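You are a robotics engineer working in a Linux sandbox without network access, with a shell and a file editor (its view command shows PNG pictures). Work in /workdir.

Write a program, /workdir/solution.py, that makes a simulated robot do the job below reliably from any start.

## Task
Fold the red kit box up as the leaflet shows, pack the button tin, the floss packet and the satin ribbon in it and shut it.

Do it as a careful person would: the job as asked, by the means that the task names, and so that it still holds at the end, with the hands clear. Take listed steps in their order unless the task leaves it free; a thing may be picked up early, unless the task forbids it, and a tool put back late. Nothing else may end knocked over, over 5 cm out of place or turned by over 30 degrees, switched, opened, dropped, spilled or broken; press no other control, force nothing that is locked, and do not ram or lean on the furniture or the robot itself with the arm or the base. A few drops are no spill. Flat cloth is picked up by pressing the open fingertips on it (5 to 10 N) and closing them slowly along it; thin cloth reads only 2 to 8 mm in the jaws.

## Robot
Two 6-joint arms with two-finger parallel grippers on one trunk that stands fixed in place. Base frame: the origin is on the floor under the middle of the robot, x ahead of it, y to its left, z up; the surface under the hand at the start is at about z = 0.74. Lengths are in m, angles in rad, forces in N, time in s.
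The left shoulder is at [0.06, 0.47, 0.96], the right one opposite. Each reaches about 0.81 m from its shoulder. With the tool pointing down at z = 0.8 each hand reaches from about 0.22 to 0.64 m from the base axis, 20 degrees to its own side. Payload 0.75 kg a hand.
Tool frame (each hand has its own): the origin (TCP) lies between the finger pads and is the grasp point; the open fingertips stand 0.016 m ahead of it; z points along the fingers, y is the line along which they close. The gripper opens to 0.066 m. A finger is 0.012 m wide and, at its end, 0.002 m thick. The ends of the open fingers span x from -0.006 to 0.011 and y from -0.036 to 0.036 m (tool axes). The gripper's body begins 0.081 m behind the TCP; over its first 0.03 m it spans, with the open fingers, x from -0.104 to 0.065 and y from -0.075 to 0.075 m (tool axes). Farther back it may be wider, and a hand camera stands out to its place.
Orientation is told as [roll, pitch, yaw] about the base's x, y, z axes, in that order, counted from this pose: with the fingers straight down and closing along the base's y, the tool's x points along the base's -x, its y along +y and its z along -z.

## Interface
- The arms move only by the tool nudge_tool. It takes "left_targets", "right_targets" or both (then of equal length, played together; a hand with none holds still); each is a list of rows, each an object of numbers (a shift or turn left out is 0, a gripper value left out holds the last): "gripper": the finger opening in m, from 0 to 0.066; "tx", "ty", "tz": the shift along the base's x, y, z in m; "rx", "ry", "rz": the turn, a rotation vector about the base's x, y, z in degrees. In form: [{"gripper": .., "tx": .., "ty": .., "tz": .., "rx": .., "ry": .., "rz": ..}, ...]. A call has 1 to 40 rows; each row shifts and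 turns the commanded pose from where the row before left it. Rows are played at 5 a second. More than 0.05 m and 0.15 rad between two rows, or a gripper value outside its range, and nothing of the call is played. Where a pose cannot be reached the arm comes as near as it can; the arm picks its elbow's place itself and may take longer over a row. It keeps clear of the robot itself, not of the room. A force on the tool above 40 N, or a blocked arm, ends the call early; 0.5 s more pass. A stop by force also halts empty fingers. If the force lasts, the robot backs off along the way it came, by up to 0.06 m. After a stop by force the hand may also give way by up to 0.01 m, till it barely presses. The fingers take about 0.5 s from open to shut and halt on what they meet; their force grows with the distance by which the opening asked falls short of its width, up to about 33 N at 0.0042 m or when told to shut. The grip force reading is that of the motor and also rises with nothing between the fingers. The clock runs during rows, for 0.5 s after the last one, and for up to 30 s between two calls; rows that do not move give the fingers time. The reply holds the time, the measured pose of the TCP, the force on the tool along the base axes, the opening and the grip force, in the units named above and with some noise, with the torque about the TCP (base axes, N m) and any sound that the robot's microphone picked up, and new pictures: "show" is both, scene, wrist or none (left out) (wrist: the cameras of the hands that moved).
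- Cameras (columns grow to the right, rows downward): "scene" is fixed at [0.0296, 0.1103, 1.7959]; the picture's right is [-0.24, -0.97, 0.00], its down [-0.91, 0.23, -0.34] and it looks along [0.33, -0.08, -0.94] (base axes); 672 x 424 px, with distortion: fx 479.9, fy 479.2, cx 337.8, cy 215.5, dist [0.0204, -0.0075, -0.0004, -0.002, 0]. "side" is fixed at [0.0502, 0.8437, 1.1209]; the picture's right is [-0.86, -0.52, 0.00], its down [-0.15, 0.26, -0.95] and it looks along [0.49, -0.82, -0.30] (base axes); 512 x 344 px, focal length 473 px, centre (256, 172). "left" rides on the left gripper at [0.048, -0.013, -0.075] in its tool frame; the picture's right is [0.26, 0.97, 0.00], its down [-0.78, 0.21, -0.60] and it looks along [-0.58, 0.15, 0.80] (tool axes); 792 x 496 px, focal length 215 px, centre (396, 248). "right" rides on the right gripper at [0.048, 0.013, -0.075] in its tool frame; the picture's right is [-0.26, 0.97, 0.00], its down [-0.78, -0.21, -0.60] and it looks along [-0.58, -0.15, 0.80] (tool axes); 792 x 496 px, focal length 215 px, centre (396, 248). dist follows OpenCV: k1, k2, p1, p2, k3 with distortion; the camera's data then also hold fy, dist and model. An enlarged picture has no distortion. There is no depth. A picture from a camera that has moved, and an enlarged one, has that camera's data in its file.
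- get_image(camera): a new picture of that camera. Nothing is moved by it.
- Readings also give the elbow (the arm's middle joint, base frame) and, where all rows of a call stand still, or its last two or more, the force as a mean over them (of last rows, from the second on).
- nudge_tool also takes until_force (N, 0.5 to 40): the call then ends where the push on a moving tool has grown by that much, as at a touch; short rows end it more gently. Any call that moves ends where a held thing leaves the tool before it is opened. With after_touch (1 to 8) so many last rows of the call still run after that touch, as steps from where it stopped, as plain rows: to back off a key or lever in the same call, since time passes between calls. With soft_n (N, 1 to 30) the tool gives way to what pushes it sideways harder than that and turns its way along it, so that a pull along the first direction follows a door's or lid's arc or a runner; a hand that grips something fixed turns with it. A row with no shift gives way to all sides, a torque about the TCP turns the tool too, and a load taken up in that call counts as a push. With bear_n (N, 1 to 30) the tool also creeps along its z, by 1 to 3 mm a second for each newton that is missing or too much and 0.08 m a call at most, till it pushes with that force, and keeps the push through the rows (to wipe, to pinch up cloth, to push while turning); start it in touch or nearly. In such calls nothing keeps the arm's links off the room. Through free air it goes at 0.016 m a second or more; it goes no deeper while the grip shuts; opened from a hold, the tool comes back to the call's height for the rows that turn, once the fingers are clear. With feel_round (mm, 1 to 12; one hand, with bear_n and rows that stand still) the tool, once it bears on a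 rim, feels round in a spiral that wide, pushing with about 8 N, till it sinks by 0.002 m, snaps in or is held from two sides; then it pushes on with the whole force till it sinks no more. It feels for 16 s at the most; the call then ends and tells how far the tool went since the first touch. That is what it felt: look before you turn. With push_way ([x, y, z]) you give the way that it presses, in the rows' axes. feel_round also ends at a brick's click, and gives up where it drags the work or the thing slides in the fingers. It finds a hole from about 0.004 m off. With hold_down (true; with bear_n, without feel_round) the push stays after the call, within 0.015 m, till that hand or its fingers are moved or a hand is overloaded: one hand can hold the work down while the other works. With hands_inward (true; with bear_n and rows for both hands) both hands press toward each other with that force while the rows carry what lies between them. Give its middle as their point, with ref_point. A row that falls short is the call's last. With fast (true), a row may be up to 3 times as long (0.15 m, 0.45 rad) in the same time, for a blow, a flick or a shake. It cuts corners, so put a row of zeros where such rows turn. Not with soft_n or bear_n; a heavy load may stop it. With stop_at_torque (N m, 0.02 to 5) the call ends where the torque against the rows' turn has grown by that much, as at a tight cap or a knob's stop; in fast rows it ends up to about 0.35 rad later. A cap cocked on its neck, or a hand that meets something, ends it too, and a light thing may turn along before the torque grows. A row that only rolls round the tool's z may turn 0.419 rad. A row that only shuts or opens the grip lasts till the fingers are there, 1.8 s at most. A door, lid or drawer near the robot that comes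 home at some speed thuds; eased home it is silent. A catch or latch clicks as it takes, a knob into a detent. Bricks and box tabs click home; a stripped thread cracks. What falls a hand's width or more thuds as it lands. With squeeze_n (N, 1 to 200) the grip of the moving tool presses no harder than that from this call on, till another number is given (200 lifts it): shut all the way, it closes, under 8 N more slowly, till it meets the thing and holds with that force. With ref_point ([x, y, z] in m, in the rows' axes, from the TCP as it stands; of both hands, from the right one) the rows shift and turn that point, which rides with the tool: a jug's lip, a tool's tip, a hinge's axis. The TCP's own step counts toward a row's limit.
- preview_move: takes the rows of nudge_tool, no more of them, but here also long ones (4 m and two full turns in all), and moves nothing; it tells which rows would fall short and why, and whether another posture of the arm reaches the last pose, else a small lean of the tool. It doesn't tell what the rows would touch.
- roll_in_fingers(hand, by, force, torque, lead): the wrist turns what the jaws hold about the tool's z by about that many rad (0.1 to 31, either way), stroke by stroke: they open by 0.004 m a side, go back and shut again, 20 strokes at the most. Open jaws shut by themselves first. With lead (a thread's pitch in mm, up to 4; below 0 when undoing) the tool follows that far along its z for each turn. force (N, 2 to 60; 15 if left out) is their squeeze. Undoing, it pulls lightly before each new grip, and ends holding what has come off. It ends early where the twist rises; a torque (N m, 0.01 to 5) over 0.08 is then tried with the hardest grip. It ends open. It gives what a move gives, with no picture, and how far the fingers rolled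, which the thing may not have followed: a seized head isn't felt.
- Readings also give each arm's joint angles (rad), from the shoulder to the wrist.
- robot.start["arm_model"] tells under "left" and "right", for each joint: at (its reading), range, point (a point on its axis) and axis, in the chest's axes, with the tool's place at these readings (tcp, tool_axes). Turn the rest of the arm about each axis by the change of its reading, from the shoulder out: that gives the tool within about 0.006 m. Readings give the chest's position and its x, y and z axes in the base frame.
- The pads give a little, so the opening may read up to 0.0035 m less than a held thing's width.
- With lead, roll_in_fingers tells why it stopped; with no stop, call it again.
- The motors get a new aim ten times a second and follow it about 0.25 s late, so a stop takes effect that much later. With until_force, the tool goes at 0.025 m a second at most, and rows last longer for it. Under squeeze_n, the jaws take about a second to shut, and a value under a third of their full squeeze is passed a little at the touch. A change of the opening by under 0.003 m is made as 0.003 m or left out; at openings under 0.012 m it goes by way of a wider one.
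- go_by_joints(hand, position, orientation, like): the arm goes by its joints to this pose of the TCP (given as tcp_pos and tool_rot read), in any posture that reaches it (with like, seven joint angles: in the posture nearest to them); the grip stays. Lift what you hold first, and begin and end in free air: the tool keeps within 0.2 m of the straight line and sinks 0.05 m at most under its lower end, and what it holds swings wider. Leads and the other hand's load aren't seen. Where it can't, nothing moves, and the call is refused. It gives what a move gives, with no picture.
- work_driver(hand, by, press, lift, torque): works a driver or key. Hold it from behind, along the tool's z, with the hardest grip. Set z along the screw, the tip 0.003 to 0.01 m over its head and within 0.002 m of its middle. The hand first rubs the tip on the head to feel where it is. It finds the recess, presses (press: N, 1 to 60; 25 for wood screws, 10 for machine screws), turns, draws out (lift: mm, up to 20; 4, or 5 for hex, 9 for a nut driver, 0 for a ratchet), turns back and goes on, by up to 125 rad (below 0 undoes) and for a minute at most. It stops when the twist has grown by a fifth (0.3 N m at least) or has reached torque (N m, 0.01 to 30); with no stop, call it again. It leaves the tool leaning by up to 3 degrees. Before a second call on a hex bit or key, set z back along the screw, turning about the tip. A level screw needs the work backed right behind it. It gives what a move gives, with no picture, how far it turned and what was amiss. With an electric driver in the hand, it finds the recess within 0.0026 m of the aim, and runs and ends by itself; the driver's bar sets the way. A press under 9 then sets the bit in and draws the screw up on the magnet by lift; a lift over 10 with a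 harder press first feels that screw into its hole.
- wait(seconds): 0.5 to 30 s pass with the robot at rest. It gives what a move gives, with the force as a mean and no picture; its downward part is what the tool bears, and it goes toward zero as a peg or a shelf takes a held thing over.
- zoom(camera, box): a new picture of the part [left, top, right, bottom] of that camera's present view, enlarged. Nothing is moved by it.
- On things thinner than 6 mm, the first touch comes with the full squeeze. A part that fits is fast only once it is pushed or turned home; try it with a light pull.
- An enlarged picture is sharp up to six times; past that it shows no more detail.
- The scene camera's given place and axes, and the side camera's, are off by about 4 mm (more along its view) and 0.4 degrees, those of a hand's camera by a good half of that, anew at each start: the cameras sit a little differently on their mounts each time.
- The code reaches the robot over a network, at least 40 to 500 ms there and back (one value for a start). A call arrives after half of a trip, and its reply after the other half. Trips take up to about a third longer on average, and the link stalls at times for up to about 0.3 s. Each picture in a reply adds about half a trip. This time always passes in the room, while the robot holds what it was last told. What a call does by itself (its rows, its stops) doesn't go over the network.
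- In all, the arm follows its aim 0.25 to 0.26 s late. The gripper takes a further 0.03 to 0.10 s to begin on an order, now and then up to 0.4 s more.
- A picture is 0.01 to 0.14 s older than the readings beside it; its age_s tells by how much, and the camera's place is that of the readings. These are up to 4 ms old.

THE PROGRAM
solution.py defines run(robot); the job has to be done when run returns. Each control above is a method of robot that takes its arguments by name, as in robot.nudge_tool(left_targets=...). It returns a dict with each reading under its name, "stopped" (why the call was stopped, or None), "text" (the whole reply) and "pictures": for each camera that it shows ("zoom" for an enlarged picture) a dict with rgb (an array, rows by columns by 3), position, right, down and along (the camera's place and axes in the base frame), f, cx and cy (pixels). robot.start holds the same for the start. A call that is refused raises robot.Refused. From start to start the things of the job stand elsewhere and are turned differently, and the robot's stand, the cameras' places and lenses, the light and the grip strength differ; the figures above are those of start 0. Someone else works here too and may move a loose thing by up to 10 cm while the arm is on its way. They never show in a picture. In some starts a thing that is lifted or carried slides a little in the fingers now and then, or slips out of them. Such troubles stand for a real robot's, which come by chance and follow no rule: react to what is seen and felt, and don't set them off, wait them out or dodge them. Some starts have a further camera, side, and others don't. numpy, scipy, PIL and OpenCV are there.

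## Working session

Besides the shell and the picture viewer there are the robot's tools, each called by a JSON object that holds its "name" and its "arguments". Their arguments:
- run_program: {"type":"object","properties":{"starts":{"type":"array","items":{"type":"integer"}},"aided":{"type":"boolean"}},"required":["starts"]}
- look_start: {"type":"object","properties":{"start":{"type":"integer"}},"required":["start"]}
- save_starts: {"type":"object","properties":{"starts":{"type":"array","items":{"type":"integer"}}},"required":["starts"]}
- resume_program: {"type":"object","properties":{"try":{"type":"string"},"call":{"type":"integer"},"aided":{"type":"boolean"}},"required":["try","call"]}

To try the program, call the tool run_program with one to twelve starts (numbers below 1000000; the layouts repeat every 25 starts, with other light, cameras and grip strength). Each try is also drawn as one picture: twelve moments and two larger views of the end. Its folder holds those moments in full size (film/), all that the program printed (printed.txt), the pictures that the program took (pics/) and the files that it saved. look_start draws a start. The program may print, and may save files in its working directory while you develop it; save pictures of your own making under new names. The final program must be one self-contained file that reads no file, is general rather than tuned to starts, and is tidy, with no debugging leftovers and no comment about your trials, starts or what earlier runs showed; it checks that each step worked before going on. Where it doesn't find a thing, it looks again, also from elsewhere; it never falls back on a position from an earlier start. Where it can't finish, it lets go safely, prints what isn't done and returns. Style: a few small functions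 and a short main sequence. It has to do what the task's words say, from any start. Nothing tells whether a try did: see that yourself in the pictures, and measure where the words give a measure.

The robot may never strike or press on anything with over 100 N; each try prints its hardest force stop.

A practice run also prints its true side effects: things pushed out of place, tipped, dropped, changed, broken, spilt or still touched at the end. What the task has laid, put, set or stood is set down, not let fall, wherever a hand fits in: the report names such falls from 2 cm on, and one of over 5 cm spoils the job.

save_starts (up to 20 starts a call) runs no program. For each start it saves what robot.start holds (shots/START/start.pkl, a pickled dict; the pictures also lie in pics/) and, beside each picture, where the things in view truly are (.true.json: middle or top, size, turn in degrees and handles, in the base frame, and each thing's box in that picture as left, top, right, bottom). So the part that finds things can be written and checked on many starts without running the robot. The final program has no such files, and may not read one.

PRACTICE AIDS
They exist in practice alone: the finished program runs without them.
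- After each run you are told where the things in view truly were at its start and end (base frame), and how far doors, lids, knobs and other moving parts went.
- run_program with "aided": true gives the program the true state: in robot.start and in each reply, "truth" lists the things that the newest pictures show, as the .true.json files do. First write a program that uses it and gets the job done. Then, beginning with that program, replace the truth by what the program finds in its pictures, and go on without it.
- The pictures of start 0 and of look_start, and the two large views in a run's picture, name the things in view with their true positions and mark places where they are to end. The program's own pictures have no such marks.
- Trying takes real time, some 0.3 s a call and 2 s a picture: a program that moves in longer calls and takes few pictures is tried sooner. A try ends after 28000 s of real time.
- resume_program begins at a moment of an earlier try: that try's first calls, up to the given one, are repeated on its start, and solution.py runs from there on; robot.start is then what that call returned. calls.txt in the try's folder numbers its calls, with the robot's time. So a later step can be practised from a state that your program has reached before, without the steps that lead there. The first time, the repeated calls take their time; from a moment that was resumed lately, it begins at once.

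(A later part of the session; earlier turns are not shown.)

```bash
cd /workdir; cat src/d_vision.py; cat /tmp/w/ed.py; cat /tmp/w/rp.py; cat /tmp/w/p47.py; cat /tmp/w/p134.py
```

```text
# ------------------------------------------------------------------ vision

class View:
    """A picture with its camera."""

    def __init__(self, picture):
        self.rgb = picture["rgb"]
        U, _, V = np.linalg.svd(np.array([picture["right"], picture["down"], picture["along"]]).T)
        self.camera = pose(1000 * np.array(picture["position"]), U @ V)
        self.focal = np.array([picture["f"], picture.get("fy", picture["f"])])
        self.centre = np.array([picture["cx"], picture["cy"]]) - 0.5
        self.dist = picture.get("dist", [0] * 5)
        self.log = np.log(cv2.GaussianBlur(self.rgb.astype("f"), (0, 0), 0.7) + 6)
        self.redness = self.log @ np.float32([1, -1.5, 0.5])
        dark = (self.log[..., 0] < np.log(120)) & (self.log[..., 0] - self.log[..., 2] < 0.55)
        item = self.log[..., 1:].max(axis=-1) - self.log[..., 0] > 0.3
        self.votes = np.where(dark | item, 0, np.where(self.redness > 0.45, 1, -1)).astype("f")

    def project(self, points, camera=None):
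        p = carry(inv(self.camera if camera is None else camera), points)
        x, y = np.moveaxis(p[..., :2] / np.maximum(p[..., 2:], 1), -1, 0)
        k1, k2, p1, p2, k3 = self.dist
        r = np.minimum(x * x + y * y, 2)
        s = 1 + r * (k1 + r * (k2 + r * k3))
        bent = [x * s + 2 * p1 * x * y + p2 * (r + 2 * x * x), y * s + p1 * (r + 2 * y * y) + 2 * p2 * x * y]
        return np.stack(bent, -1) * self.focal + self.centre

    def through(self, pixels):
        """Points on the lines of sight of these pixels."""
        rays = np.insert((pixels - self.centre) / self.focal, 2, 1, axis=-1)
        return carry(self.camera, 100 * rays)

    def shows(self, pixels):
        return np.all((pixels > 1) & (pixels < np.array(self.rgb.shape[1::-1]) - 2), axis=-1)


def sample(image, pixels):
    return cv2.remap(image, pixels.astype("f"), None, cv2.INTER_LINEAR, borderMode=cv2.BORDER_REPLICATE)


def outline_samples(spacing=3.0):
    """Points along all panels' edges: the panel's number, the point, the outward normal."""
    found = []
    for number, (name, (_, _, _, outline)) in enumerate(PANELS.items()):
        for corners, sign in [(outline, 1)] + [(slot[::-1], -1) for slot in SLOTS if name == "base"]:
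            corners = np.c_[corners, np.zeros(len(corners))]
            for a, b in zip(corners, np.roll(corners, -1, 0)):
                count = int(norm(b - a) / spacing)
                normal = sign * np.cross(unit(b - a), Z)
                found += [(number, a + (b - a) * (k + 0.5) / count, normal) for k in range(count)]
    return [np.array(column) for column in zip(*found)]


def blank_map():
    """The flat blank at two pixels a millimetre: each panel's number, and -1 beside it."""
    chart = np.full((1600, 1600), -1, np.int16)
    shapes = [(panel[3], number) for number, panel in enumerate(PANELS.values())] + [(s, -1) for s in SLOTS]
    for corners, number in shapes:
        cv2.fillPoly(chart, [np.int32(np.round(2 * np.array(corners) + 800))], number)
    return chart


EDGE_PANEL, EDGE_POINT, EDGE_NORMAL = outline_samples()
BLANK = blank_map()


def first_hit(frames, eye, points):
    """The panel that each ray from the eye through a point meets first (-1: none), and how far off."""
    panel, depth = np.full(len(points), -1), np.full(len(points), np.inf)
    for number, frame in enumerate(inv(frames)):
        start, ray = carry(frame, eye), (points - eye) @ frame[:3, :3].T
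        t = -start[2] / (ray[:, 2] + 1e-9)
        column, row = np.clip(2 * (start + t[:, None] * ray)[:, :2] + 800.5, 0, 1599).astype(int).T
        hit = (BLANK[row, column] == number) & (t > 0) & (t < depth)
        panel[hit], depth[hit] = number, t[hit]
    return panel, depth


def panel_frames(box):
    return np.array([box.panel(name) for name in PANELS])


def placed(frames, points, which=slice(None)):
    T = frames[EDGE_PANEL[which]]
    return np.einsum("nij,nj->ni", T[:, :3, :3], points) + T[:, :3, 3]


def visible_edges(view, camera, box):
    """The edge samples that should show: indices, flat points, pixels, normals, card behind them."""
    frames, eye = panel_frames(box), camera[:3, 3]
    middle, faces = placed(frames, EDGE_POINT), frames[EDGE_PANEL, :3, 2]
    facing = np.sum(faces * (eye - middle), axis=1) / norm(eye - middle, axis=1)
    flat = EDGE_POINT + np.sign(facing)[:, None] * Z * CARD / 2
    pixels = view.project(placed(frames, flat), camera)
    along = view.project(placed(frames, flat + np.cross(Z, EDGE_NORMAL)), camera) - pixels
    outward = view.project(placed(frames, flat + EDGE_NORMAL), camera) - pixels
    normals = along[:, ::-1] * [1, -1] / (norm(along, axis=1)[:, None] + 1e-9)
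    normals *= np.sign(np.sum(normals * outward, axis=1))[:, None]
    hidden = first_hit(frames, eye, placed(frames, EDGE_POINT - EDGE_NORMAL))[1] < 0.99
    behind = first_hit(frames, eye, placed(frames, EDGE_POINT + 3 * EDGE_NORMAL))[0]
    alike = (behind >= 0) & (abs(np.sum(faces * frames[behind, :3, 2], axis=1)) > 0.9)
    ahead = carry(inv(camera), middle)[:, 2] > 20
    which = np.flatnonzero(ahead & view.shows(pixels) & ~hidden & ~alike)
    return which, flat[which], pixels[which], normals[which], behind[which] >= 0


def edge_offsets(view, pixels, normals, on_card, reach):
    """How far along each normal the picture has the card's edge; NaN where it has none."""
    steps = np.arange(-reach - 2, reach + 2.1, 0.5)
    line = pixels[:, None] + steps[None, :, None] * normals[:, None]
    red, light = sample(view.redness, line), sample(view.log[..., 0], line)
    votes = sample(view.votes, line) * view.shows(line)
    inner, outer = votes[:, :-8], votes[:, 8:]
    reddening, dimming = red[:, 3:-5] - red[:, 5:-3], light[:, 3:-5] - light[:, 5:-3]
    border = (inner > 0.5) & (outer < -0.5) & (red[:, :-8] - red[:, 8:] > 0.3)
    fold = (np.maximum(inner, outer) > 0.5) & (np.minimum(abs(inner), abs(outer)) > 0.3)
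    slope = np.where(on_card[:, None], fold * (np.hypot(reddening, dimming) - 0.03), border * reddening)
    steps, index = steps[4:-4], np.arange(len(pixels))
    best = np.argmax(slope * np.exp(-0.5 * (steps / reach) ** 2), axis=1)
    around = np.arange(-2, 3)
    weight = np.maximum(slope[index[:, None], np.clip(best[:, None] + around, 0, len(steps) - 1)], 0) ** 2
    offsets = steps[best] + 0.5 * weight @ around / (weight.sum(axis=1) + 1e-9)
    return np.where(slope[index, best] > 0.03, offsets, np.nan)


def fit_edges(view, model, sigma, reaches=(40, 28, 18, 12, 8, 5, 3, 3)):
    """Fit model(x) -> (camera, box) to the picture. Returns x and its covariance."""
    sigma = np.array(sigma, float)
    x, covariance = 0 * sigma, np.diag(sigma ** 2)
    for reach in reaches:
        which, flat, pixels, normals, on_card = visible_edges(view, *model(x))
        if len(which) < 10:
            break
        offsets = edge_offsets(view, pixels, normals, on_card, reach)
        ok = ~np.isnan(offsets)
        slopes = []
        for nudge in 0.01 * np.eye(len(x)):
            camera, box = model(x + nudge)
            moved = view.project(placed(panel_frames(box), flat[ok], which[ok]), camera) - pixels[ok]
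            slopes.append(np.sum(moved * normals[ok], axis=1) / 0.01)
        J, step, scale = np.array(slopes).T, 0 * x, max(0.8, reach / 5)
        for _ in range(8):
            error = offsets[ok] - J @ step
            weight = np.where(on_card[ok], 0.1, 0.25) / (scale ** 2 + error ** 2)
            covariance = inv(J.T @ (weight[:, None] * J) + np.diag(sigma ** -2))
            step = covariance @ (J.T @ (weight * offsets[ok]) - x / sigma ** 2)
        x = x + step
    return x, covariance


PIVOT = pose(90 * Z)


def fit_camera(view, box):
    """Move the view's camera to where the box's outline shows it. Returns the covariance about the pivot."""
    pivot = view.camera @ PIVOT

    def model(x):
        return pivot @ twist(x) @ inv(PIVOT), box

    x, covariance = fit_edges(view, model, [15, 15, 15, 4, 4, 4])
    view.camera = model(x)[0]
    return covariance


def shifted(box, x):
    """The box moved on the table by x, y and a turn."""
    return Box(pose([x[0], x[1], 0]) @ turn(Z, x[2], box.frame[:3, 3]) @ box.frame, box.angles)


def agreement(view, box):
    """The share of the box's outline, where no hand hides it, that the picture confirms."""
    _, _, pixels, normals, on_card = visible_edges(view, view.camera, box)
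    if not len(pixels):
        return 0
    beside = sample(view.votes, np.array([pixels - 4 * normals, pixels + 4 * normals]))
    plain = ~on_card & np.all(abs(beside) > 0.5, axis=0)
    return np.sum(plain & ~np.isnan(edge_offsets(view, pixels, normals, on_card, 3))) / max(20, plain.sum())


def likeness(view, box):
    """How well the picture shows the box in this shape: by its red area and by its edges."""
    _, _, pixels, normals, on_card = visible_edges(view, view.camera, box)
    if not len(pixels):
        return 0
    grid = np.mgrid[:view.rgb.shape[1]:6, :view.rgb.shape[0]:6].reshape(2, -1).T
    columns, rows = grid[first_hit(panel_frames(box), view.camera[:3, 3], view.through(grid))[0] >= 0].T
    found = ~np.isnan(edge_offsets(view, pixels, normals, on_card, 2))
    return 3 * view.votes[rows, columns].sum() + np.sum(found - 0.5 * abs(sample(view.votes, pixels[None])[0]))


def crease_range(name):
    low = -60 if "ear" in name.split() else 0
    return low, {"inner": 184, "front": 97, "back": 97, "lid": 97}.get(name, 116)


def scan(view, box, creases):
    """Try these creases at all angles. Two shapes can look alike, so keep the best one and its best rival."""
    trials = product(*(range(*crease_range(name), 4 * len(creases)) for name in creases))
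    ranked = sorted(trials, key=lambda angles: -likeness(view, box.folded(dict(zip(creases, angles)))))
    rivals = [angles for angles in ranked if norm(np.subtract(angles, ranked[0])) > 14]
    return [box.folded(dict(zip(creases, angles))) for angles in ranked[:1] + rivals[:1]]


def refine(view, box, doubt, creases):
    """Fit the box's place, so far good to `doubt` mm, these creases, and those that still stand loose."""
    loose = [name for name in PANELS if ("side" in name or "ear" in name or name in ("front", "inner"))
             and box.angles["inner"] < 170 and max(box.angles[name], box.angles[PANELS[name][0]]) > 35]
    names = sorted({*creases, *loose})

    def model(x):
        return view.camera, shifted(box, x).folded({name: box.angles[name] + a for name, a in zip(names, x[3:])})

    sigma = [doubt, doubt, doubt / 3] + [8 if name in (*creases, "inner") else 3 for name in names]
    reaches = [reach for reach in (30, 20, 12, 8, 5, 3, 3) if reach <= max(8, 3 * doubt)]
    return model(fit_edges(view, model, sigma, reaches)[0])[1]


# The table as seen from above: rows run along x and columns along y.
MAP_STEP = 2.5
MAP_X, MAP_Y = np.arange(0, 900, MAP_STEP), np.arange(-750, 750, MAP_STEP)
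MAP = np.stack(np.meshgrid(MAP_X, MAP_Y, indexing="ij"), -1)
ON_TABLE = (abs(MAP[..., 1]) < 660) & (MAP[..., 0] > 170)


def level(places, height):
    return np.insert(places, 2, TABLE + height, axis=-1)


def from_above(view, image, height=0.0):
    """A picture laid on a level plane; zero where it shows nothing, or only at a grazing angle."""
    points = level(MAP, height)
    pixels, rays = view.project(points), points - view.camera[:3, 3]
    laid = sample(image, pixels)
    laid[~view.shows(pixels) | (rays @ view.camera[:3, 2] < 20) | (norm(rays, axis=-1) > -2.2 * rays[..., 2])] = 0
    return laid


def find_box(view, shapes):
    """Where on the table one of these shapes lies, or None."""
    votes = cv2.copyMakeBorder(from_above(view, view.votes), 160, 160, 160, 160, cv2.BORDER_CONSTANT)
    trials = []
    for box in shapes:
        places = MAP[:320, :320] - MAP[160, 160] + box.frame[:2, 3]
        hit = first_hit(panel_frames(box), view.camera[:3, 3], level(places, 0).reshape(-1, 3))[0]
        outline = (hit >= 0).reshape(320, 320).astype("f")
        for yaw in np.arange(-70, 71, 2.0):
            template = cv2.warpAffine(outline, cv2.getRotationMatrix2D((160, 160), yaw, 1), (320, 320))
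            _, score, _, (column, row) = cv2.minMaxLoc(cv2.matchTemplate(votes, template, cv2.TM_CCORR))
            shift = np.array([row * MAP_STEP, MAP_Y[0] + column * MAP_STEP]) - box.frame[:2, 3]
            trials.append((score / outline.sum(), shifted(box, [*shift, yaw])))
    score, box = max(trials, key=lambda trial: trial[0])
    return box if score > 0.4 else None


TIN, FLOSS, SPOOL = "button tin", "floss packet", "satin ribbon"
ITEMS = {TIN: (70, 42), FLOSS: (85, 36), SPOOL: (50, 50)}
ITEM_HEIGHT = 18


def bare_table(view):
    """Where the view shows the table's wood."""
    red, green, blue = np.moveaxis(from_above(view, view.log), -1, 0)
    return (red - blue > 0.5) & (red > green) & (from_above(view, view.votes) < 0)


def far_obstacles(view):
    """Where, far out on the table, something larger than the items stands, such as the leaflet."""
    covered = np.uint8(~bare_table(view) & (MAP[..., 0] > 580))
    return MAP[cv2.morphologyEx(covered, cv2.MORPH_OPEN, np.ones((25, 25))) > 0]


def mean_under(image, mask):
    return cv2.filter2D(image, -1, np.float32(mask / mask.sum()))


def ring_mean(image, inner=9, outer=19):
    radius = norm(MAP[:29, :29] - MAP[14, 14], axis=-1)
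    return mean_under(image, (inner <= radius) & (radius <= outer))


def ring_spread(image, *radii):
    return np.sqrt(abs(ring_mean(image ** 2, *radii) - ring_mean(image, *radii) ** 2))


def peak(score, least):
    return np.r_[MAP.reshape(-1, 2)[score.argmax()], 0] if score.max() > least else None


def oblong(name, yaw, margin):
    places = (MAP[:51, :51] - MAP[25, 25]) @ about_z(np.radians(yaw))[:2, :2]
    return np.clip(0.5 + np.min(np.array(ITEMS[name]) / 2 + margin - abs(places), axis=-1) / MAP_STEP, 0, 1)


def find_oblong(view, name, height, colour):
    """Find an item by its colour and size. Glare and the fingers count neither for nor against."""
    warm = (view.log[..., 0] - view.log[..., 2] > 0.45) & (view.log[..., 0] > np.log(70))
    top, bottom = (cv2.morphologyEx(from_above(view, np.float32(np.where(colour, 1, -1 * warm)), h),
                                    cv2.MORPH_CLOSE, np.ones((5, 5))) for h in (height, height - ITEM_HEIGHT))
    votes = np.minimum(top, bottom)
    coloured, yaws = np.maximum(votes, 0), np.arange(0, 180, 6)
    scores = np.array([mean_under(votes, oblong(name, yaw, 0))
                       - mean_under(coloured, oblong(name, yaw, 14) - oblong(name, yaw, 6)) for yaw in yaws])
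    scores *= ON_TABLE
    if scores.max() < 0.35:
        return None
    turns, rows, columns = good = np.nonzero(scores > scores.max() - 0.05)
    weights = scores[good] - scores.max() + 0.05
    yaw = np.angle(weights @ np.exp(2j * np.radians(yaws[turns])), deg=True) / 2
    return np.r_[weights @ MAP[rows, columns] / weights.sum(), yaw]


def find_spool(view, height, expected):
    """The ribbon's spool has a yellow label with a white middle and a white rim."""
    red, green, blue = np.moveaxis(from_above(view, view.log, height), -1, 0)
    pale = blue - 0.7 * green
    label, rim = ring_mean(pale), ring_mean(pale, 22.3, 24.6)
    contrast = np.minimum(ring_mean(pale, 0, 4) - label, 2 * (rim - label))
    score = contrast / (ring_spread(pale) + 0.03)
    score += 0.9 * (norm(MAP - expected[:2], axis=-1) < 20)
    yellow = (ring_mean(red) > np.log(60)) & (ring_mean(green - blue) > 0.15) & (ring_mean(red - green) < 0.55)
    return peak(score * (ON_TABLE & yellow), 2.3)


def find_white_disc(view, height):
    """Upside down or in glare, the spool is a plain white disc."""
    red, _, blue = np.moveaxis(from_above(view, view.log, height), -1, 0)
    pale, disc, around = blue - red, (0, 21), (28, 34)
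    contrast = ring_mean(pale, *disc) - ring_mean(pale, *around)
    score = contrast / (2 * ring_spread(pale, *disc) + ring_spread(pale, *around) + 0.03)
    white = (ring_mean(blue, *disc) > np.log(80)) & (abs(ring_mean(pale, *disc)) < 0.5)
    return peak(score * (ON_TABLE & white), 2)


def find_item(view, name, expected=0 * Z, height=ITEM_HEIGHT):
    """An item's x, y and turn, or None."""
    red, green, blue = np.moveaxis(view.log, -1, 0)
    if name == TIN:
        return find_oblong(view, name, height, (blue - red > 0.25) & (blue - green > 0.18))
    if name == FLOSS:
        return find_oblong(view, name, height, (green - red > 0.25) & (green - blue > 0.25))
    place = find_spool(view, height, expected)
    return find_white_disc(view, height) if place is None else place
def sub(f, old, new, count=1):
    f='/workdir/src/'+f if not f.startswith('/') else f
    s=open(f).read(); assert s.count(old)>=1,(f,old); open(f,'w').write(s.replace(old,new,count))
def between(f, start, stop, new):
    f='/workdir/src/'+f if not f.startswith('/') else f
    s=open(f).read(); a=s.index(start); z=s.index(stop,a) if stop else len(s); open(f,'w').write(s[:a]+new+s[z:])
A,B,C,D,E,F,G,H,M='a_geom.py b_arm.py c_box.py d_vision.py e_job.py f_fold.py g_pack.py h_shut.py y_main.py'.split()
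import sys,glob,json,pickle,os; sys.path.insert(0,'/workdir')
exec(''.join(open(f).read() for f in sorted(glob.glob('/workdir/src/[a-y]_*.py'))))
from PIL import Image
np.set_printoptions(precision=1,suppress=True,linewidth=200)
def picture(f): return dict(json.load(open(f[:-3]+'json')),rgb=np.array(Image.open(f).convert('RGB')))
def load(run,start):
    class R: pass
    R.start=pickle.load(open(f'/workdir/shots/{start}/start.pkl','rb'))
    job=Job(R); cin={a.name:inv(a.forward(a.joints))@View(R.start['pictures'][a.name]).camera for a in job.arms}
    files=sorted(f for f in glob.glob(f'/workdir/runs/{run}_start{start}/pics/*.png') if '/000' not in f)
    def raw(f):
        v=View(picture(f)); a=job.arms[f.endswith('right.png')]; z=a.zero; a.zero=np.zeros(6); a.joints=a.inverse(v.camera@inv(cin[a.name])); a.zero=z
        return v,a
    def view(f):
        if isinstance(f,int): f=[g for g in files if os.path.basename(g).startswith(f'{f:03d}')][0]
        if f.endswith('scene.png'):
            v=View(picture(f)); v.camera=inv(job.scene_error)@v.camera; return v,None
        v,a=raw(f); v.camera=true_camera(a,a.joints,v.camera,a.zero,a.mount); return v,a
    job.box=find_box(view(files[0])[0],[Box(lying_at(430,0,0,s)) for s in(1,-1)]); shots=()
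    for f in files[1:11]:
        v,a=raw(f); told=v.camera; v.camera=true_camera(a,a.joints,told,a.zero,a.mount); cov=fit_camera(v,job.box)
        if agreement(v,job.box)>0.7: shots+=((a,a.joints,told,inv(job.box.frame)@v.camera,cov),); m=adjust(job,shots)
    job.scene_error=refine(view(files[11])[0],job.box,10,()).frame@inv(job.box.frame)
    print('cal',len(shots),round(m,1),job.box.frame[:2,3],round(job.box.yaw,1),job.side)
    return job,files,view
OPENBOX={**{e+p:90 for e in ENDS for p in(' side',' front ear',' back ear',' wing')},'front':90,'rim':90,'inner':180,'back':34,'flap':62}
def show(view,box,out):
    im=view.rgb.copy(); _,_,px,_,on=visible_edges(view,view.camera,box)
    for p,o in zip(px,on): cv2.circle(im,tuple(np.int32(p.round())),1,(0,255,255) if o else (255,255,0),-1)
    if out: Image.fromarray(im).save(out)
    return im
exec(open('/tmp/w/rp.py').read())
job,files,view=load('078',47)
sc=[f for f in files if f.endswith('scene.png')]
v=view(sc[2])[0]; job.obstacles=far_obstacles(v)
v2=view(sc[5])[0]
for n in ITEMS: print(n,sight(job,v2,n),job.items[n])
print([ (n,in_the_way(job,n)) for n in ITEMS], parking_place(job,v2,TIN))
def top(v):
    im=from_above(v,v.rgb).copy(); b=bare_table(v); return im,b
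ims=[]
for w in (v,v2):
    im,b=top(w); o=im.copy(); o[~b]=o[~b]//2+np.uint8([0,0,120])
    for p in job.obstacles: o[int(p[0]/2.5),int((p[1]+750)/2.5)]=(255,0,255)
    ims.append(np.hstack([im[::-1,::-1],o[::-1,::-1]]))
Image.fromarray(np.vstack(ims)).resize((1560,936)).save('/tmp/w/t47.png')
exec(open('/tmp/w/rp.py').read())
job,files,view=load('078',134)
job.obstacles=far_obstacles(view(36)[0])
for f in files:
    n=int(os.path.basename(f)[:3])
    if n in (37,376) or 401<=n<=440 or 560<=n<=580:
        v,a=view(f); p=find_item(v,TIN)
        if p is not None: job.items[TIN]=p
        print(os.path.basename(f),p,a and a.tool[:3,3],a and round(np.degrees(np.arccos(-a.tool[2,2]))), 'grasp' if grasp_pose(job,job.arms[0],TIN) is not None else 'far')
```

```bash
cd /workdir; cat src/e_job.py src/y_main.py; ls shots | tr '\n' ' '; ls runs | tail -40 | tr '\n' ' '
```

```text
# ------------------------------------------------- looking and calibrating

class Job:
    """The robot's two arms and what is known of the box and the items."""

    def __init__(self, robot):
        self.robot = robot
        self.arms = left, right = [Arm(robot, "left"), Arm(robot, "right")]
        left.other, right.other = right, left
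        self.box, self.items, self.obstacles = None, {}, None
        self.calibrated, self.scene_error = False, np.eye(4)

    @property
    def side(self):
        """+1 if the box's front wall faces the left arm, -1 if it faces the right one."""
        return round(np.linalg.det(self.box.frame))

    @property
    def front(self):
        return self.arms[self.side < 0]

    @property
    def rear(self):
        return self.arms[self.side > 0]

    def headroom(self, arm):
        """The height of all that stands up from the box in this hand's way; the lid is in the rear hand's alone."""
        return np.clip(self.box.top, 30, 110 if arm is self.front else 250)

    def fly(self, arm, T, opening=None):
        arm.fly(T, opening, self.headroom(arm) + 45)

    def picture(self, camera):
        return View(self.robot.get_image(camera=camera)["pictures"][camera])

    def scene(self):
        view = self.picture("scene")
        view.camera = inv(self.scene_error) @ view.camera
        return view

    def view(self, arm):
        view = self.picture(arm.name)
        view.camera = true_camera(arm, arm.joints, view.camera, arm.zero, arm.mount)
        return view


def true_camera(arm, joints, told, zero, mount):
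    return arm.forward(joints + zero) @ mount @ inv(arm.forward(joints)) @ told


def let_up(arm):
    if arm.load.any():
        arm.send(arm.bear(0 * Z) + arm.rows(arm.toward(raised(arm.goal, 20)), 50))


def park(arm):
    let_up(arm)
    arm.fly(pose((270, 470 * arm.side, TABLE + 240), tool_axes(Z - 0.2 * X, X)), OPEN, height=220)


def search(job, what, find):
    """Look for something with the scene camera, and then with each hand from several lookouts."""
    for arm in job.arms:
        park(arm)
    found = find(job.scene())
    for arm in job.arms:
        for y, facing in [(400, 1), (200, 1), (340, -1), (450, -1)]:
            if found is None:
                behind = facing * arm.side * Y
                arm.fly(pose((440, y * arm.side, TABLE + 230), tool_axes(Z + 0.5 * behind, behind)), height=230)
                found = find(job.view(arm))
                park(arm)
    if found is None:
        raise Trouble(f"can't find {what}")
    return found


def adjust(job, shots):
    """Find the joints' zeros, the cameras' mounts and the blank's place that explain all shots."""
    box, arm_sigma = job.box, [0.01, 0.006, 0.006, 0.035, 0.035, 0.035, 2.5, 2.5, 2.5, 0.3, 0.3, 0.3]
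    sigma, play_in_joints = np.r_[arm_sigma, arm_sigma, 30, 30, 5], np.diag(np.repeat([0.3, 0.1], 3) ** 2)

    def misfit(x):
        errors = []
        for arm, joints, told, from_box, covariance in shots:
            own = x[:12] if arm.side > 0 else x[12:24]
            held = true_camera(arm, joints, told, own[:6], twist(own[6:])) @ PIVOT
            error = inv(shifted(box, x[24:]).frame @ from_box @ PIVOT) @ held
            errors += [*inv(np.linalg.cholesky(covariance + play_in_joints))
                       @ np.r_[error[:3, 3], rotation_between(pose(), error)]]
        return np.r_[errors, x / sigma]

    fit = least_squares(misfit, 0 * sigma, x_scale=sigma)
    for arm, own in zip(job.arms, fit.x[:24].reshape(2, 12)):
        arm.zero, arm.mount = own[:6], twist(own[6:])
    job.box = shifted(box, fit.x[24:])
    return abs(fit.fun[:-len(sigma)]).max()


def shoot_blank(job, arm):
    """See the flat blank from several sides; yields the readings with the camera's pose as the blank shows it."""
    flip, middle = np.array([1, arm.side, 1]), job.box.spot("back", 0, 0)[1] * Y
    for place, back, bulge in [((410, 150), (-0.2, 0.1, 1), X), ((400, 80), (-0.45, 0.3, 1), -Y),
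                               ((400, 140), (0.2, -0.1, 1), -X - Y), ((420, 110), (-0.3, -0.25, 1), X - Y),
                               ((420, 70), (0.1, 0.5, 1), X + Y)]:
        poses = [pose((*place, TABLE + 120) * flip + share * middle, tool_axes(back * flip, bulge * flip))
                 for share in (0.8, 0.6, 0.4, 0.2, 0)]
        arm.fly(next(filter(arm.reaches, poses), poses[-1]), OPEN)
        view = job.picture(arm.name)
        told = view.camera
        view.camera = true_camera(arm, arm.joints, told, arm.zero, arm.mount)
        covariance = fit_camera(view, job.box)
        if agreement(view, job.box) > 0.7:
            yield arm, arm.joints, told, inv(job.box.frame) @ view.camera, covariance
    park(arm)


def agreeing_shots(job, arm, earlier):
    """One hand's shots of the blank, without those that don't fit in with the rest."""
    shots = ()
    for shot in shoot_blank(job, arm):
        shots += (shot,)
        adjust(job, earlier + shots)
    while len(shots) >= 3:
        if adjust(job, earlier + shots) < 4:
            return shots
        shots = min(combinations(shots, len(shots) - 1), key=lambda fewer: adjust(job, earlier + fewer))
    raise Trouble("the views of the blank don't agree")


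def calibrate(job):
    """Find the blank, and learn from it where the hands and the cameras truly are."""
    for arm in job.arms:
        arm.zero, arm.mount = np.zeros(6), np.eye(4)
    blanks = [Box(lying_at(430, 0, 0, side)) for side in (1, -1)]
    job.box = search(job, "the blank", lambda view: find_box(view, blanks))
    shots = ()
    for arm in job.arms:
        shots += agreeing_shots(job, arm, shots)
    job.scene_error = refine(job.scene(), job.box, 10, ()).frame @ inv(job.box.frame)
    job.obstacles = far_obstacles(job.scene())
    job.calibrated = True


def look(job, arm, *creases, doubt=3):
    """Measure the box's place and these creases with a hand's camera."""
    view = job.view(arm)

    def merit(box):
        possible = all(box.angles[name] > crease_range(name)[0] - 6 for name in creases)
        surprise = sum(abs(box.angles[name] - job.box.angles[name]) for name in creases)
        return likeness(view, box) - 0.3 * surprise + 200 * possible

    box = max((refine(view, shape, doubt, creases) for shape in scan(view, job.box, creases)), key=merit)
    if agreement(view, box) < 0.4:
        raise Trouble("the box isn't where it should be")
    job.box = box


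def end_of(job, arm):
    """Mirrors box coordinates so that y points to this arm's end of the box."""
    return np.array([1, 1 if arm is job.front else -1, 1])


def stand_by(job, arm, out):
    """Hold a hand over its end of the box, or as near there as it reaches, with its camera on the box."""
    end, height = end_of(job, arm), max(110, job.headroom(arm) + 50)
    poses = [pose(carry(job.box.frame, (x, out, height) * end), job.box.axes((-5, lean) * end[:2], Y * end))
             for x, lean in product((0, 40, -40, 80, -80, -120), (28, 16, 40))]
    let_up(arm)
    job.fly(arm, next(filter(arm.reaches, poses), poses[0]), OPEN)


def survey(job, arm, *creases, doubt=3):
    on_lid = any("lid" == PANELS[name][0] or name == "back" for name in creases)
    stand_by(job, arm, 360 if on_lid and arm is job.rear else 170)
    look(job, arm, *creases, doubt=doubt)


# ----------------------------------------------------------- the whole job

# Each step, with the place of the base (x, and y toward the front wall) at which the hands can do it.
STEPS = [
    ("find the blank", None, calibrate),
    ("fold the near side", (447, 0), partial(fold_side, end="near")),
    ("fold the far side", (375, 62), partial(fold_side, end="far")),
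    ("turn the front ears in", (375, 62), fold_front_ears),
    ("crease the inner wall", (391, -25), crease_inner_wall),
    ("crease the front wall", (391, -25), crease_front_wall),
    ("lock the front wall", (391, -25), lock_front_wall),
    ("turn the far back ear in", (391, -25), partial(fold_back_ear, end="far")),
    ("turn the near back ear in", (420, 0), partial(fold_back_ear, end="near")),
    ("fold the far wing", (390, 130), partial(fold_wing, end="far")),
    ("fold the near wing", (430, 170), partial(fold_wing, end="near")),
    ("fold the lid's flap", (430, 170), fold_lid_flap),
    ("fold the back wall", (392, 0), fold_back_wall),
    *(("pack the " + name, None, partial(pack, name=name)) for name in ITEMS),
    ("shut the box", None, shut),
]


def bring(job, place, tolerance):
    """See to it that the items are out of the way and the box lies at this place."""
    target, ends = lying_at(place[0], place[1] * job.side, 0, job.side), [(0, 80, 0), (0, -220, 0)]
    for attempt in range(4):
        clear_table(job)
        if norm(carry(target, ends) - carry(job.box.frame, ends), axis=1).max() < tolerance:
            return
        slide(job, target)
        tolerance = 14
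    raise Trouble("the box doesn't slide")


def let_go(job):
    """Put back what a hand carries, and take both hands away."""
    for arm in job.arms:
        arm.forget_unsent()
    for arm in sorted(job.arms, key=lambda arm: norm(arm.load)):
        if arm.taken_at is not None and arm.opening > 20:
            job.fly(arm, arm.taken_at)
            release(arm)
        arm.taken_at = None
        let_up(arm)
        arm.grip(min(OPEN, arm.opening + 12))
        arm.send(arm.rows(arm.toward(arm.goal @ pose(-25 * Z)), 50))
        park(arm)
        arm.take_up_slack(1)


def start_afresh(job):
    let_go(job)
    if job.calibrated:
        try:
            survey(job, job.front, doubt=8)
        except Trouble:
            lids = [(34, 0), (84, 57), (90, 90)] if job.box.angles["back"] > 10 else [(0, 0)]
            shapes = [job.box.folded({"back": back, "lid": lid}) for back, lid in lids]
            job.box = search(job, "the box", lambda view: find_box(view, shapes))
            survey(job, job.front, doubt=12)


def persist(job, place, step):
    """Do a step; where it goes wrong, let go, look afresh and try again. False if it never works."""
    for attempt in range(5):
        try:
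            if attempt:
                start_afresh(job)
            if place:
                bring(job, place, tolerance=14 if attempt < 2 else 4)
            step(job)
            return True
        except (Trouble, job.robot.Refused) as trouble:
            print("Trouble:", trouble)
    return False


def run(robot):
    job = Job(robot)
    for number, (_, place, step) in enumerate(STEPS):
        if not persist(job, place, step):
            print("Not done:", ", ".join(title for title, _, _ in STEPS[number:]))
            break
    else:
        print("The box is folded, packed and shut.")
    with suppress(Trouble, robot.Refused):
        let_go(job)
0 1 10 106 108 11 134 2 25 26 27 28 29 3 30 31 32 33 34 35 36 4 47 5 50 51 52 53 54 55 56 57 6 7 8 9 91 93 98 073_start105 073_start107 073_start109 073_start110 073_start111 073_start121 073_start95 073_start97 073_start99 074_start103 075_start102 075_start104 075_start106 075_start108 075_start124 075_start87 075_start88 075_start90 075_start92 075_start94 075_start98 075_start99 077_start102 077_start103 077_start106 077_start108 077_start98 077_start99 078_start120 078_start125 078_start126 078_start130 078_start133 078_start134 078_start149 078_start47 078_start48 078_start89 078_start91 078_start93 
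```

```bash
cd /workdir; cat src/f_fold.py src/h_shut.py
```

```text
# ----------------------------------------------------------------- folding

def slide(job, target):
    """Slide the box to a place, with a fingertip of each hand on it."""
    angles, plans = job.box.angles, {}
    on_front = 0 if angles["front"] > 20 else 40 if angles["near side"] > 20 else 105
    spots = np.array([[0, on_front, CARD / 2], [0, -200, CARD / 2]])
    tracks = np.stack([carry(blend(job.box.frame, target, share), spots * (1 + share / 100))
                       for share in np.linspace(0, 1, 6)], axis=1)
    seconds = norm(tracks[:, -1] - tracks[:, 0], axis=1).max() / 60
    for arm, track in sorted(zip((job.front, job.rear), tracks), key=lambda hand: -norm(hand[0].load)):
        way = unit(track[-1] - track[0])
        track = track + np.outer(np.linspace(0, 8, 6), way)
        for lean in (0.35, 0.6, 0.85):
            R = tool_axes(Z + lean * (arm.side * Y - 0.3 * X), X + arm.side * Y)
            start, *poses = (pose(place - fingertip(R, SHUT, toward=[-Z]), R) for place in track)
            if arm.reaches(start, raised(start, 90), poses[-1], raised(poses[-1], 70)):
                break
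        let_up(arm)
        job.fly(arm, raised(start, 15), SHUT)
        plans[arm] = (arm.move(start, seconds=0.4) + arm.bear(-8 * Z) + arm.bear(4 * way - 8 * Z)
                      + arm.move(*poses, speed=200, seconds=seconds))
    play(plans)
    play({arm: arm.bear(0 * Z) + arm.move(raised(arm.goal, 70), speed=100) for arm in plans})
    job.box.frame = target
    stand_by(job, job.rear, 360)
    survey(job, job.front, doubt=10)


def press(job, arm, spot, R, load):
    """Set the shut fingers on a spot of the box and keep pushing."""
    T = pose(carry(job.box.frame, spot) - fingertip(R, SHUT, toward=[-Z]), R)
    let_up(arm)
    job.fly(arm, raised(T, 15), SHUT)
    arm.send(arm.move(T) + arm.bear(load))


def hold(job, arm, y, brace=np.zeros(3), lean=28):
    """Hold the box down on the table, braced against a push."""
    end = end_of(job, arm)
    press(job, arm, (0, y, CARD / 2), job.box.axes((0, lean) * end[:2], Y * end), brace - 25 * Z)


def spread_for(name):
    """The opening that keeps the idle finger off the card, and the gripper off its neighbours."""
    return OPEN if PANELS[name][1][0] else 40


def at_edge(job, name, along, R, radius, angle=0, above=0):
    """The pose with a fingertip on the level of a panel's outer face, at this distance from its crease."""
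    flat = Box(job.box.frame)
    outward = flat.way(PANELS[name][1])
    spot = flat.folded({name: angle}).spot(name, along, radius, above - CARD / 2)
    return pose(spot - fingertip(R, spread_for(name), outward, [-Z, -outward]), R)


def lift_edge(job, arm, name, at, length, force):
    """Push a fingertip against a flat panel's edge and swing it up."""
    flat, out = Box(job.box.frame), PANELS[name][1]
    outward = flat.way(out)
    job.fly(arm, at(length + 22, above=12), spread_for(name))
    arm.send(arm.move(at(length + 6)) + arm.bear(-6 * (Z + outward)) + arm.move(at(length - 2), speed=15)
             + arm.bear(-6 * Z - (force + 2) * outward) + 2 * [STILL])
    arm.send(arm.bear(-force * outward) + 2 * [STILL])
    rows = []
    for angle in (2, 6, 12, 18, 24, 30, 36, 42):
        arm.load = -force * flat.folded({name: angle / 2}).way(out, name)
        rows += arm.step(arm.solve(at(length - 2, angle)))
    arm.send(rows + [STILL] + arm.bear(0 * Z) + arm.move(at(length + 10, 40), at(length + 22, 12)))
    job.box.angles[name] = 15


def set_ajar(job, arm, name, along, length, R):
    """Lift a panel by its edge till a finger fits under it; try harder, and at a slant, where the finger slips."""
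    slanted = turn(np.cross(Z, job.box.way(PANELS[name][1])), 12)[:3, :3] @ R
    for force, axes in [(10, R), (15, R), (15, slanted)] * 3:
        if job.box.slope(name) > 6:
            return
        at = partial(at_edge, job, name, along, axes)
        outside = at(length + 24)
        if axes is R or arm.reaches(outside, at(length - 4, 42), arm.above(outside, job.headroom(arm) + 45)):
            lift_edge(job, arm, name, at, length, force)
            look(job, arm, name)
    if job.box.slope(name) <= 6:
        raise Trouble(f"the {name} doesn't come up")


def touching(box, name, along, out, R, opening, finger=None, depth=0):
    """The pose in which a fingertip touches a panel's outer face."""
    tip = fingertip(R, opening, finger, [box.way(Z, name)], depth)
    return pose(box.spot(name, along, out, -CARD / 2) - tip, R)


def crease(job, arm, name, least, push):
    """Fold a panel over and hold it there, till it springs back to no less than `least` degrees."""
    top, extra, seconds = (least + 7) / 0.57, 0, 8
    survey(job, arm, name)
    for attempt in range(5):
        if job.box.angles[name] >= least:
            return
        if attempt and job.box.angles[name] > 45:
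            extra, seconds = min(9, extra + least + 4 - job.box.angles[name]), seconds + 5
        way_back = push(min(172, top + extra))
        job.robot.wait(seconds=seconds)
        arm.go(*way_back)
        job.box.angles[name] = least + 4
        survey(job, arm, name)
    raise Trouble(f"the {name} doesn't stay folded")


def fold_flap(job, arm, name, least, along, length, R):
    """Get a finger under a flap that lies on the table, and fold it over."""
    outward = job.box.way(PANELS[name][1])

    def at(angle, out=length - 10):
        return touching(job.box.folded({name: angle}), name, along, out, R, spread_for(name), outward)

    def push(top):
        set_ajar(job, arm, name, along, length, R)
        first = max(job.box.angles[name] - 30, 3)
        job.fly(arm, at(first, length + 12), spread_for(name))
        arm.go(*map(at, np.linspace(first, top, 16)))
        return map(at, np.linspace(top, least - 25, 10))

    crease(job, arm, name, least, push)


def fold_side(job, end):
    out = ENDS[end] * X
    hold(job, job.rear, -38, job.box.way(5 * out))
    fold_flap(job, job.front, end + " side", 83, 12, 52, job.box.axes((12 * out[0], 22), Y))


def fold_front_ear(job, end):
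    """Take an ear between the slightly open fingers and turn it in."""
    arm, name, sign = job.front, end + " front ear", ENDS[end]

    def at(box, opening):
        R = tool_axes(Z, -sign * box.way(Y, name))
        return touching(box, name, sign * 101, 46, R, opening, -box.way(Z, name))

    def sweep(start, stop):
        return [at(job.box.folded({name: a, end + " side": 88}), 8) for a in np.linspace(start, stop, 14)]

    def push(top):
        job.fly(arm, pose(job.box.way(-10 * Z, name)) @ at(job.box, 26), 26)
        rows = arm.move(*sweep(job.box.angles[name], top))
        arm.send([dict(rows[0], gripper=0.008), *rows[1:]])
        return sweep(top, 70)

    crease(job, arm, name, 70, push)


def fold_front_ears(job):
    hold(job, job.rear, -110)
    for end in ENDS:
        fold_front_ear(job, end)


def crease_inner_wall(job):
    """Bend the inner wall back over the front wall while the other hand holds that down."""
    arm, R = job.front, job.box.axes((0, 38), X)

    def at(angle, out=32):
        return touching(job.box.folded({"inner": angle}), "inner", 20, out, R, SHUT)

    def push(top):
        set_ajar(job, arm, "inner", 0, 50, job.box.axes((22, 17), X))
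        first = max(job.box.angles["inner"] - 30, 3)
        job.fly(arm, at(first, 62), SHUT)
        arm.go(*map(at, np.linspace(first, min(top, 148), 16), np.linspace(42, 32, 16)))
        return map(at, np.linspace(min(top, 148), 50, 10))

    hold(job, job.rear, 95, job.box.way(5 * Y), lean=33)
    crease(job, arm, "inner", 72, push)


def on_front_wall(box, angle, out=42, along=0):
    return touching(box.folded({"front": angle}), "front", along, out, box.axes((0, 35), X), OPEN, box.way(Y))


def raise_front_wall(job, angle):
    first = np.clip(job.box.angles["front"] - 30, 3, 18)
    job.fly(job.front, on_front_wall(job.box, first, 80), OPEN)
    job.front.go(*(on_front_wall(job.box, a) for a in np.linspace(first, angle, 12)))


def stand_side(job, end):
    """Push a side upright, so that its ear is low enough for the inner wall to pass over it."""
    name, R = end + " side", job.box.axes((0, 20), Y)
    outside, inside = (touching(job.box.folded({name: a}), name, 10, 42, R, OPEN, job.box.way(PANELS[name][1]))
                       for a in (62, 97))
    job.fly(job.front, outside, OPEN)
    job.front.send(job.front.move(inside) + 2 * [STILL] + job.front.move(outside))


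def spanning(box, one, other):
    """Pose and opening that put the two fingertips on two spots."""
    R = tool_axes(Z - unit(other - one)[2] * unit(other - one), box.way(X))
    return pose((one + other) / 2 - fingertip(R, SHUT), R), min(OPEN, norm(other - one))


def follow(arm, stations, **options):
    """Go through poses and openings, one in each row."""
    rows = arm.move(stations[0][0], speed=100)
    rows = [dict(row, gripper=stations[0][1] / 1000) for row in rows]
    for T, opening in stations:
        rows += [dict(row, gripper=opening / 1000) for row in arm.step(arm.solve(T))]
    arm.send(rows, **options)


def straddling(box, roll):
    """One fingertip on the upright front wall and the other on the inner wall."""
    box = box.folded({"front": 85, "inner": roll, "rim": max(box.angles["rim"], roll - 125)})
    inner = box.spot("inner", 45, np.interp(roll, (110, 150), (42, 35)), -CARD / 2)
    return spanning(box, inner, box.spot("front", 45, min(42, inner[2] - TABLE), -CARD / 2))


def on_hem(box, y, lean):
    R = box.axes((0, lean), X)
    return pose(carry(box.frame, (45, y, 13)) - fingertip(R, SHUT), R)


@contextmanager
def despite_slip(holder):
    """The card may spring off a fingertip as it snaps in. That halts both arms, so hold the box down again."""
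    load = holder.load
    try:
        yield
    except Slip:
        holder.send(holder.bear(load))


def roll_over(job):
    """Roll the inner wall over the ears."""
    arm = job.front
    raise_front_wall(job, 80)
    arm.go(on_front_wall(job.box, 85, along=45))
    stations = [straddling(job.box, a) for a in np.linspace(min(job.box.angles["inner"] - 12, 76), 172, 24)]
    while stations:
        with despite_slip(job.rear):
            return follow(arm, stations, squeeze_n=15)
        del stations[:2 + np.argmin([norm(rotation_between(T, arm.goal)) for T, _ in stations])]


def pinch_hem(job):
    """Pinch the inner wall against the front wall, low down and with a rocking move. False if it jams."""
    arm = job.front
    start, rocked, end = (on_hem(job.box, *place) for place in ((75, -4), (79, 12), (82, 0)))
    for attempt in range(4):
        with despite_slip(job.rear):
            arm.send([{"gripper": 0.024}] + arm.move(start), squeeze_n=200)
            arm.send([{"gripper": 0.0}] + 2 * [STILL] + arm.move(rocked, seconds=1) + arm.move(end, seconds=1))
            if arm.opening < 10:
                return True
    return False


def seat_tabs(job):
    """Press on the rim with the other hand, and ease the pinch so that the tabs drop into their slots."""
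    pincher, arm, R = job.front, job.rear, job.box.axes((-26, -4), Y)
    T = pose(carry(job.box.frame, (-55, 82, 56)) - fingertip(R, SHUT, toward=[-Z]), R)
    over, aside = T @ pose(-20 * Z), pose(job.box.way((0, -220, 30))) @ T
    let_up(arm)
    arm.go(pose(job.box.way((0, -60, 50))) @ arm.goal, speed=100)
    job.fly(arm, aside)
    arm.send(arm.move(over, speed=100) + arm.move(T))
    for force in (30, 18, 32):
        arm.send(arm.bear(-force * Z))
        pincher.grip(12)
        pincher.grip(SHUT)
    pincher.grip(30)
    arm.send(arm.bear(0 * Z) + arm.move(over) + arm.move(aside, speed=100))


def crease_front_wall(job):
    def push(top):
        set_ajar(job, job.front, "front", 0, 58, job.box.axes((0, 15), X))
        raise_front_wall(job, 86)
        return (on_front_wall(job.box, a) for a in np.linspace(86, 25, 8))

    hold(job, job.rear, -60, job.box.way(5 * Y))
    crease(job, job.front, "front", 36, push)


def front_stands(job):
    """An unlocked front wall springs back."""
    locked = {end + part: 90 for end in ENDS for part in (" side", " front ear")}
    locked.update(front=90, rim=90, inner=180)
    job.box.angles.update(locked)
    survey(job, job.front, "front")
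    stands = job.box.angles["front"] > 78
    job.box.angles.update(locked if stands else dict(front=50, rim=0, inner=90))
    return stands


def lock_front_wall(job):
    """Swing the front wall up, roll it over the ears and lock its two tabs, which click, in the base."""
    for attempt in range(5):
        hold(job, job.rear, -60, job.box.way(5 * Y))
        for end in ENDS:
            stand_side(job, end)
        roll_over(job)
        pinched = pinch_hem(job)
        if pinched:
            seat_tabs(job)
        job.front.grip(OPEN)
        if (sum(arm.clicks for arm in job.arms) >= 2 or pinched and attempt >= 2) and front_stands(job):
            return
        survey(job, job.front, "front", "inner")
    raise Trouble("the front wall doesn't lock")


def hold_by_rim(job):
    press(job, job.front, (0, 81, 53), job.box.axes((0, 30), Y), -12 * Z)


def fold_back_ear(job, end):
    """Sweep an ear round with one finger. It has to stay in past the back wall's crease, or it blocks that wall."""
    arm, name, R = job.rear, end + " back ear", job.box.axes((0, -8), -Y)

    def at(angle):
        return touching(job.box.folded({name: angle}), name, ENDS[end] * 111, 42, R, OPEN,
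                        job.box.way(-ENDS[end] * X), depth=18)

    def push(top):
        first = job.box.angles[name] - 20 if job.box.angles[name] > 40 else min(job.box.angles[name], 0) - 16
        job.fly(arm, at(first), OPEN)
        arm.go(*map(at, np.linspace(first, top, 20)))
        return map(at, np.linspace(top, 70, 10))

    hold_by_rim(job)
    crease(job, arm, name, 88, push)


def fold_wing(job, end):
    out = ENDS[end] * X
    press(job, job.front, (-35 * out[0], -195, CARD / 2), job.box.axes((0, 28), Y), job.box.way(5 * out) - 25 * Z)
    fold_flap(job, job.rear, end + " wing", 86, -255, 44.7, job.box.axes((12 * out[0], -18 - 6 * out[0]), -Y))


def fold_lid_flap(job):
    press(job, job.front, (0, -160, CARD / 2), job.box.axes((0, 26), Y), job.box.way(-5 * Y) - 25 * Z)
    fold_flap(job, job.rear, "flap", 58, 0, 44.8, job.box.axes((16, -5), X))


def lift_lid(job, top):
    """Take the lid by its flap and swing it up, pulled taut so that only the back wall's crease gives."""
    arm, flat = job.rear, job.box.folded({"back": 0, "lid": 0})

    def at(angle):
        box = flat.folded({"back": angle, "flap": min(flat.angles["flap"] + 4, 132 - angle)})
        R = tool_axes(box.way(-Y, "flap"), box.way(X))
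        return pose(box.spot("flap", 0, 22) - fingertip(R, SHUT), R)

    def swing(start, stop):
        rows = []
        for angle in np.linspace(start, stop, 18):
            arm.load = flat.folded({"back": angle}).way(-4 * Y, "lid")
            rows += arm.step(arm.solve(at(angle)))
        return rows

    job.fly(arm, at(job.box.angles["back"]), 40)
    arm.grip(SHUT, 15)
    arm.send(swing(job.box.angles["back"], top))
    job.robot.wait(seconds=2)
    arm.send(swing(top, 18) + arm.bear(0 * Z))
    arm.grip(40)
    arm.go(pose(-60 * arm.goal[:3, 2]) @ arm.goal)
    job.box.angles["back"] = 18


def under_lid(box, back):
    """The pose in which the shut fingers bear the lid from behind."""
    lean, out = np.interp(back, (13, 26), (56, 78)), np.interp(back, (20, 40, 90), (154, 130, 50))
    return touching(box.folded({"back": back, "lid": 0}), "lid", 0, out, box.axes((0, -lean), X), SHUT, depth=8)


def raise_back_wall(job):
    arm, first = job.rear, np.clip(0.72 * job.box.angles["back"], 12, 24)
    job.fly(arm, pose(job.box.way(-35 * Y)) @ under_lid(job.box, first), SHUT)
    arm.go(*(under_lid(job.box, a) for a in np.linspace(first, 90, 20)))


def fold_back_wall(job):
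    """Lift the lid till a finger fits under it, and then crease the back wall upright."""
    hold(job, job.front, 15, lean=20)
    for attempt in range(5):
        survey(job, job.rear, "back")
        if job.box.angles["back"] > 27:
            return let_up(job.front)
        if job.box.angles["back"] < 15:
            lift_lid(job, 60)
            continue
        raise_back_wall(job)
        job.robot.wait(seconds=8)
        job.rear.go(*(under_lid(job.box, a) for a in np.linspace(90, 22, 16)))
        job.rear.go(pose(job.box.way(-50 * Y)) @ job.rear.goal)
        job.box.angles["back"] = 34
    raise Trouble("the back wall doesn't come up")


# ---------------------------------------------------------------- shutting

def across_hinge(box, lid):
    """Pose and opening with one fingertip on the upright back wall and the other on the lid."""
    box = box.folded({"back": 90, "lid": lid})
    return spanning(box, box.spot("lid", 0, 50, -CARD / 2), box.spot("back", 0, 38, -CARD / 2))


def lower_lid(job, start, stop):
    follow(job.rear, [across_hinge(job.box, a) for a in np.arange(start, stop + 1, 2)])


def tuck_flap(job):
    """Bend the flap in, and keep it so till its edge is down behind the front wall."""
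    arm, box, R = job.front, job.box, job.box.axes((0, 52), Y)

    def at(y, z):
        return pose(carry(box.frame, (0, y, z)) - fingertip(R, SHUT), R)

    arm.go(pose(box.way(35 * Y)) @ arm.goal, at(125, 100), at(84, 98), at(70, 92), at(63, 86))
    tips, lids = np.linspace((63, 86), (70, 66), 14), np.linspace(68, 83, 14)
    play({arm: sum((arm.step(arm.solve(at(*tip))) for tip in tips), []),
          job.rear: sum((job.rear.step(job.rear.solve(across_hinge(box, a)[0])) for a in lids), [])})
    arm.go(at(120, 95))


def bring_lid_over(job):
    """One hand brings the lid over, while the other keeps the box from sliding away and tucks the flap in."""
    arm, backstop = job.rear, touching(job.box, "front", 0, 40, job.box.axes((0, 45), Y), SHUT)
    job.fly(job.front, pose(job.box.way(15 * Y)) @ backstop, SHUT)
    job.front.go(backstop)
    behind = pose(job.box.way(-14 * Y)) @ across_hinge(job.box, 14)[0]
    if job.box.angles["back"] < 65:
        raise_back_wall(job)
        arm.go(pose(job.box.way(-14 * Y)) @ arm.goal)
        follow(arm, [(behind, OPEN)])
    else:
        job.fly(arm, pose(job.box.way(-40 * Y)) @ behind, OPEN)
    job.box.angles.update(back=84, lid=57, flap=90)
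    lower_lid(job, 14, 68)
    tuck_flap(job)
    lower_lid(job, 83, 93)
    job.robot.wait(seconds=15)
    arm.go(*(pose(job.box.way(step)) @ arm.goal for step in ((0, -15, 15), (0, -100, 90))))
    job.robot.wait(seconds=5)


def lid_gap(job):
    """By how many degrees the lid is seen to stand open."""
    survey(job, job.front, "back", "lid", doubt=6)
    return 180 - job.box.angles["back"] - job.box.angles["lid"]


def contents_show(job):
    view = job.view(job.front)
    return any(find_item(view, name) is not None for name in (TIN, FLOSS))


def check_contents(job):
    """Pack again whatever is seen to lie outside the box."""
    for arm in job.arms:
        park(arm)
    view = job.scene()
    for name in ITEMS:
        sight(job, view, name)
        pack(job, name)


def shut(job):
    if job.box.angles["lid"] < 30:
        check_contents(job)
        park(job.rear)
        survey(job, job.front)
        bring_lid_over(job)
    for attempt in range(5):
        park(job.rear)
        gap = lid_gap(job)
        if gap > 10 or contents_show(job):
            bring_lid_over(job)
        elif gap > 4:
            press(job, job.front, (0, 62, 52), job.box.axes((0, 20), Y), -10 * Z)
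        else:
            return
    raise Trouble("the lid doesn't stay shut")
```

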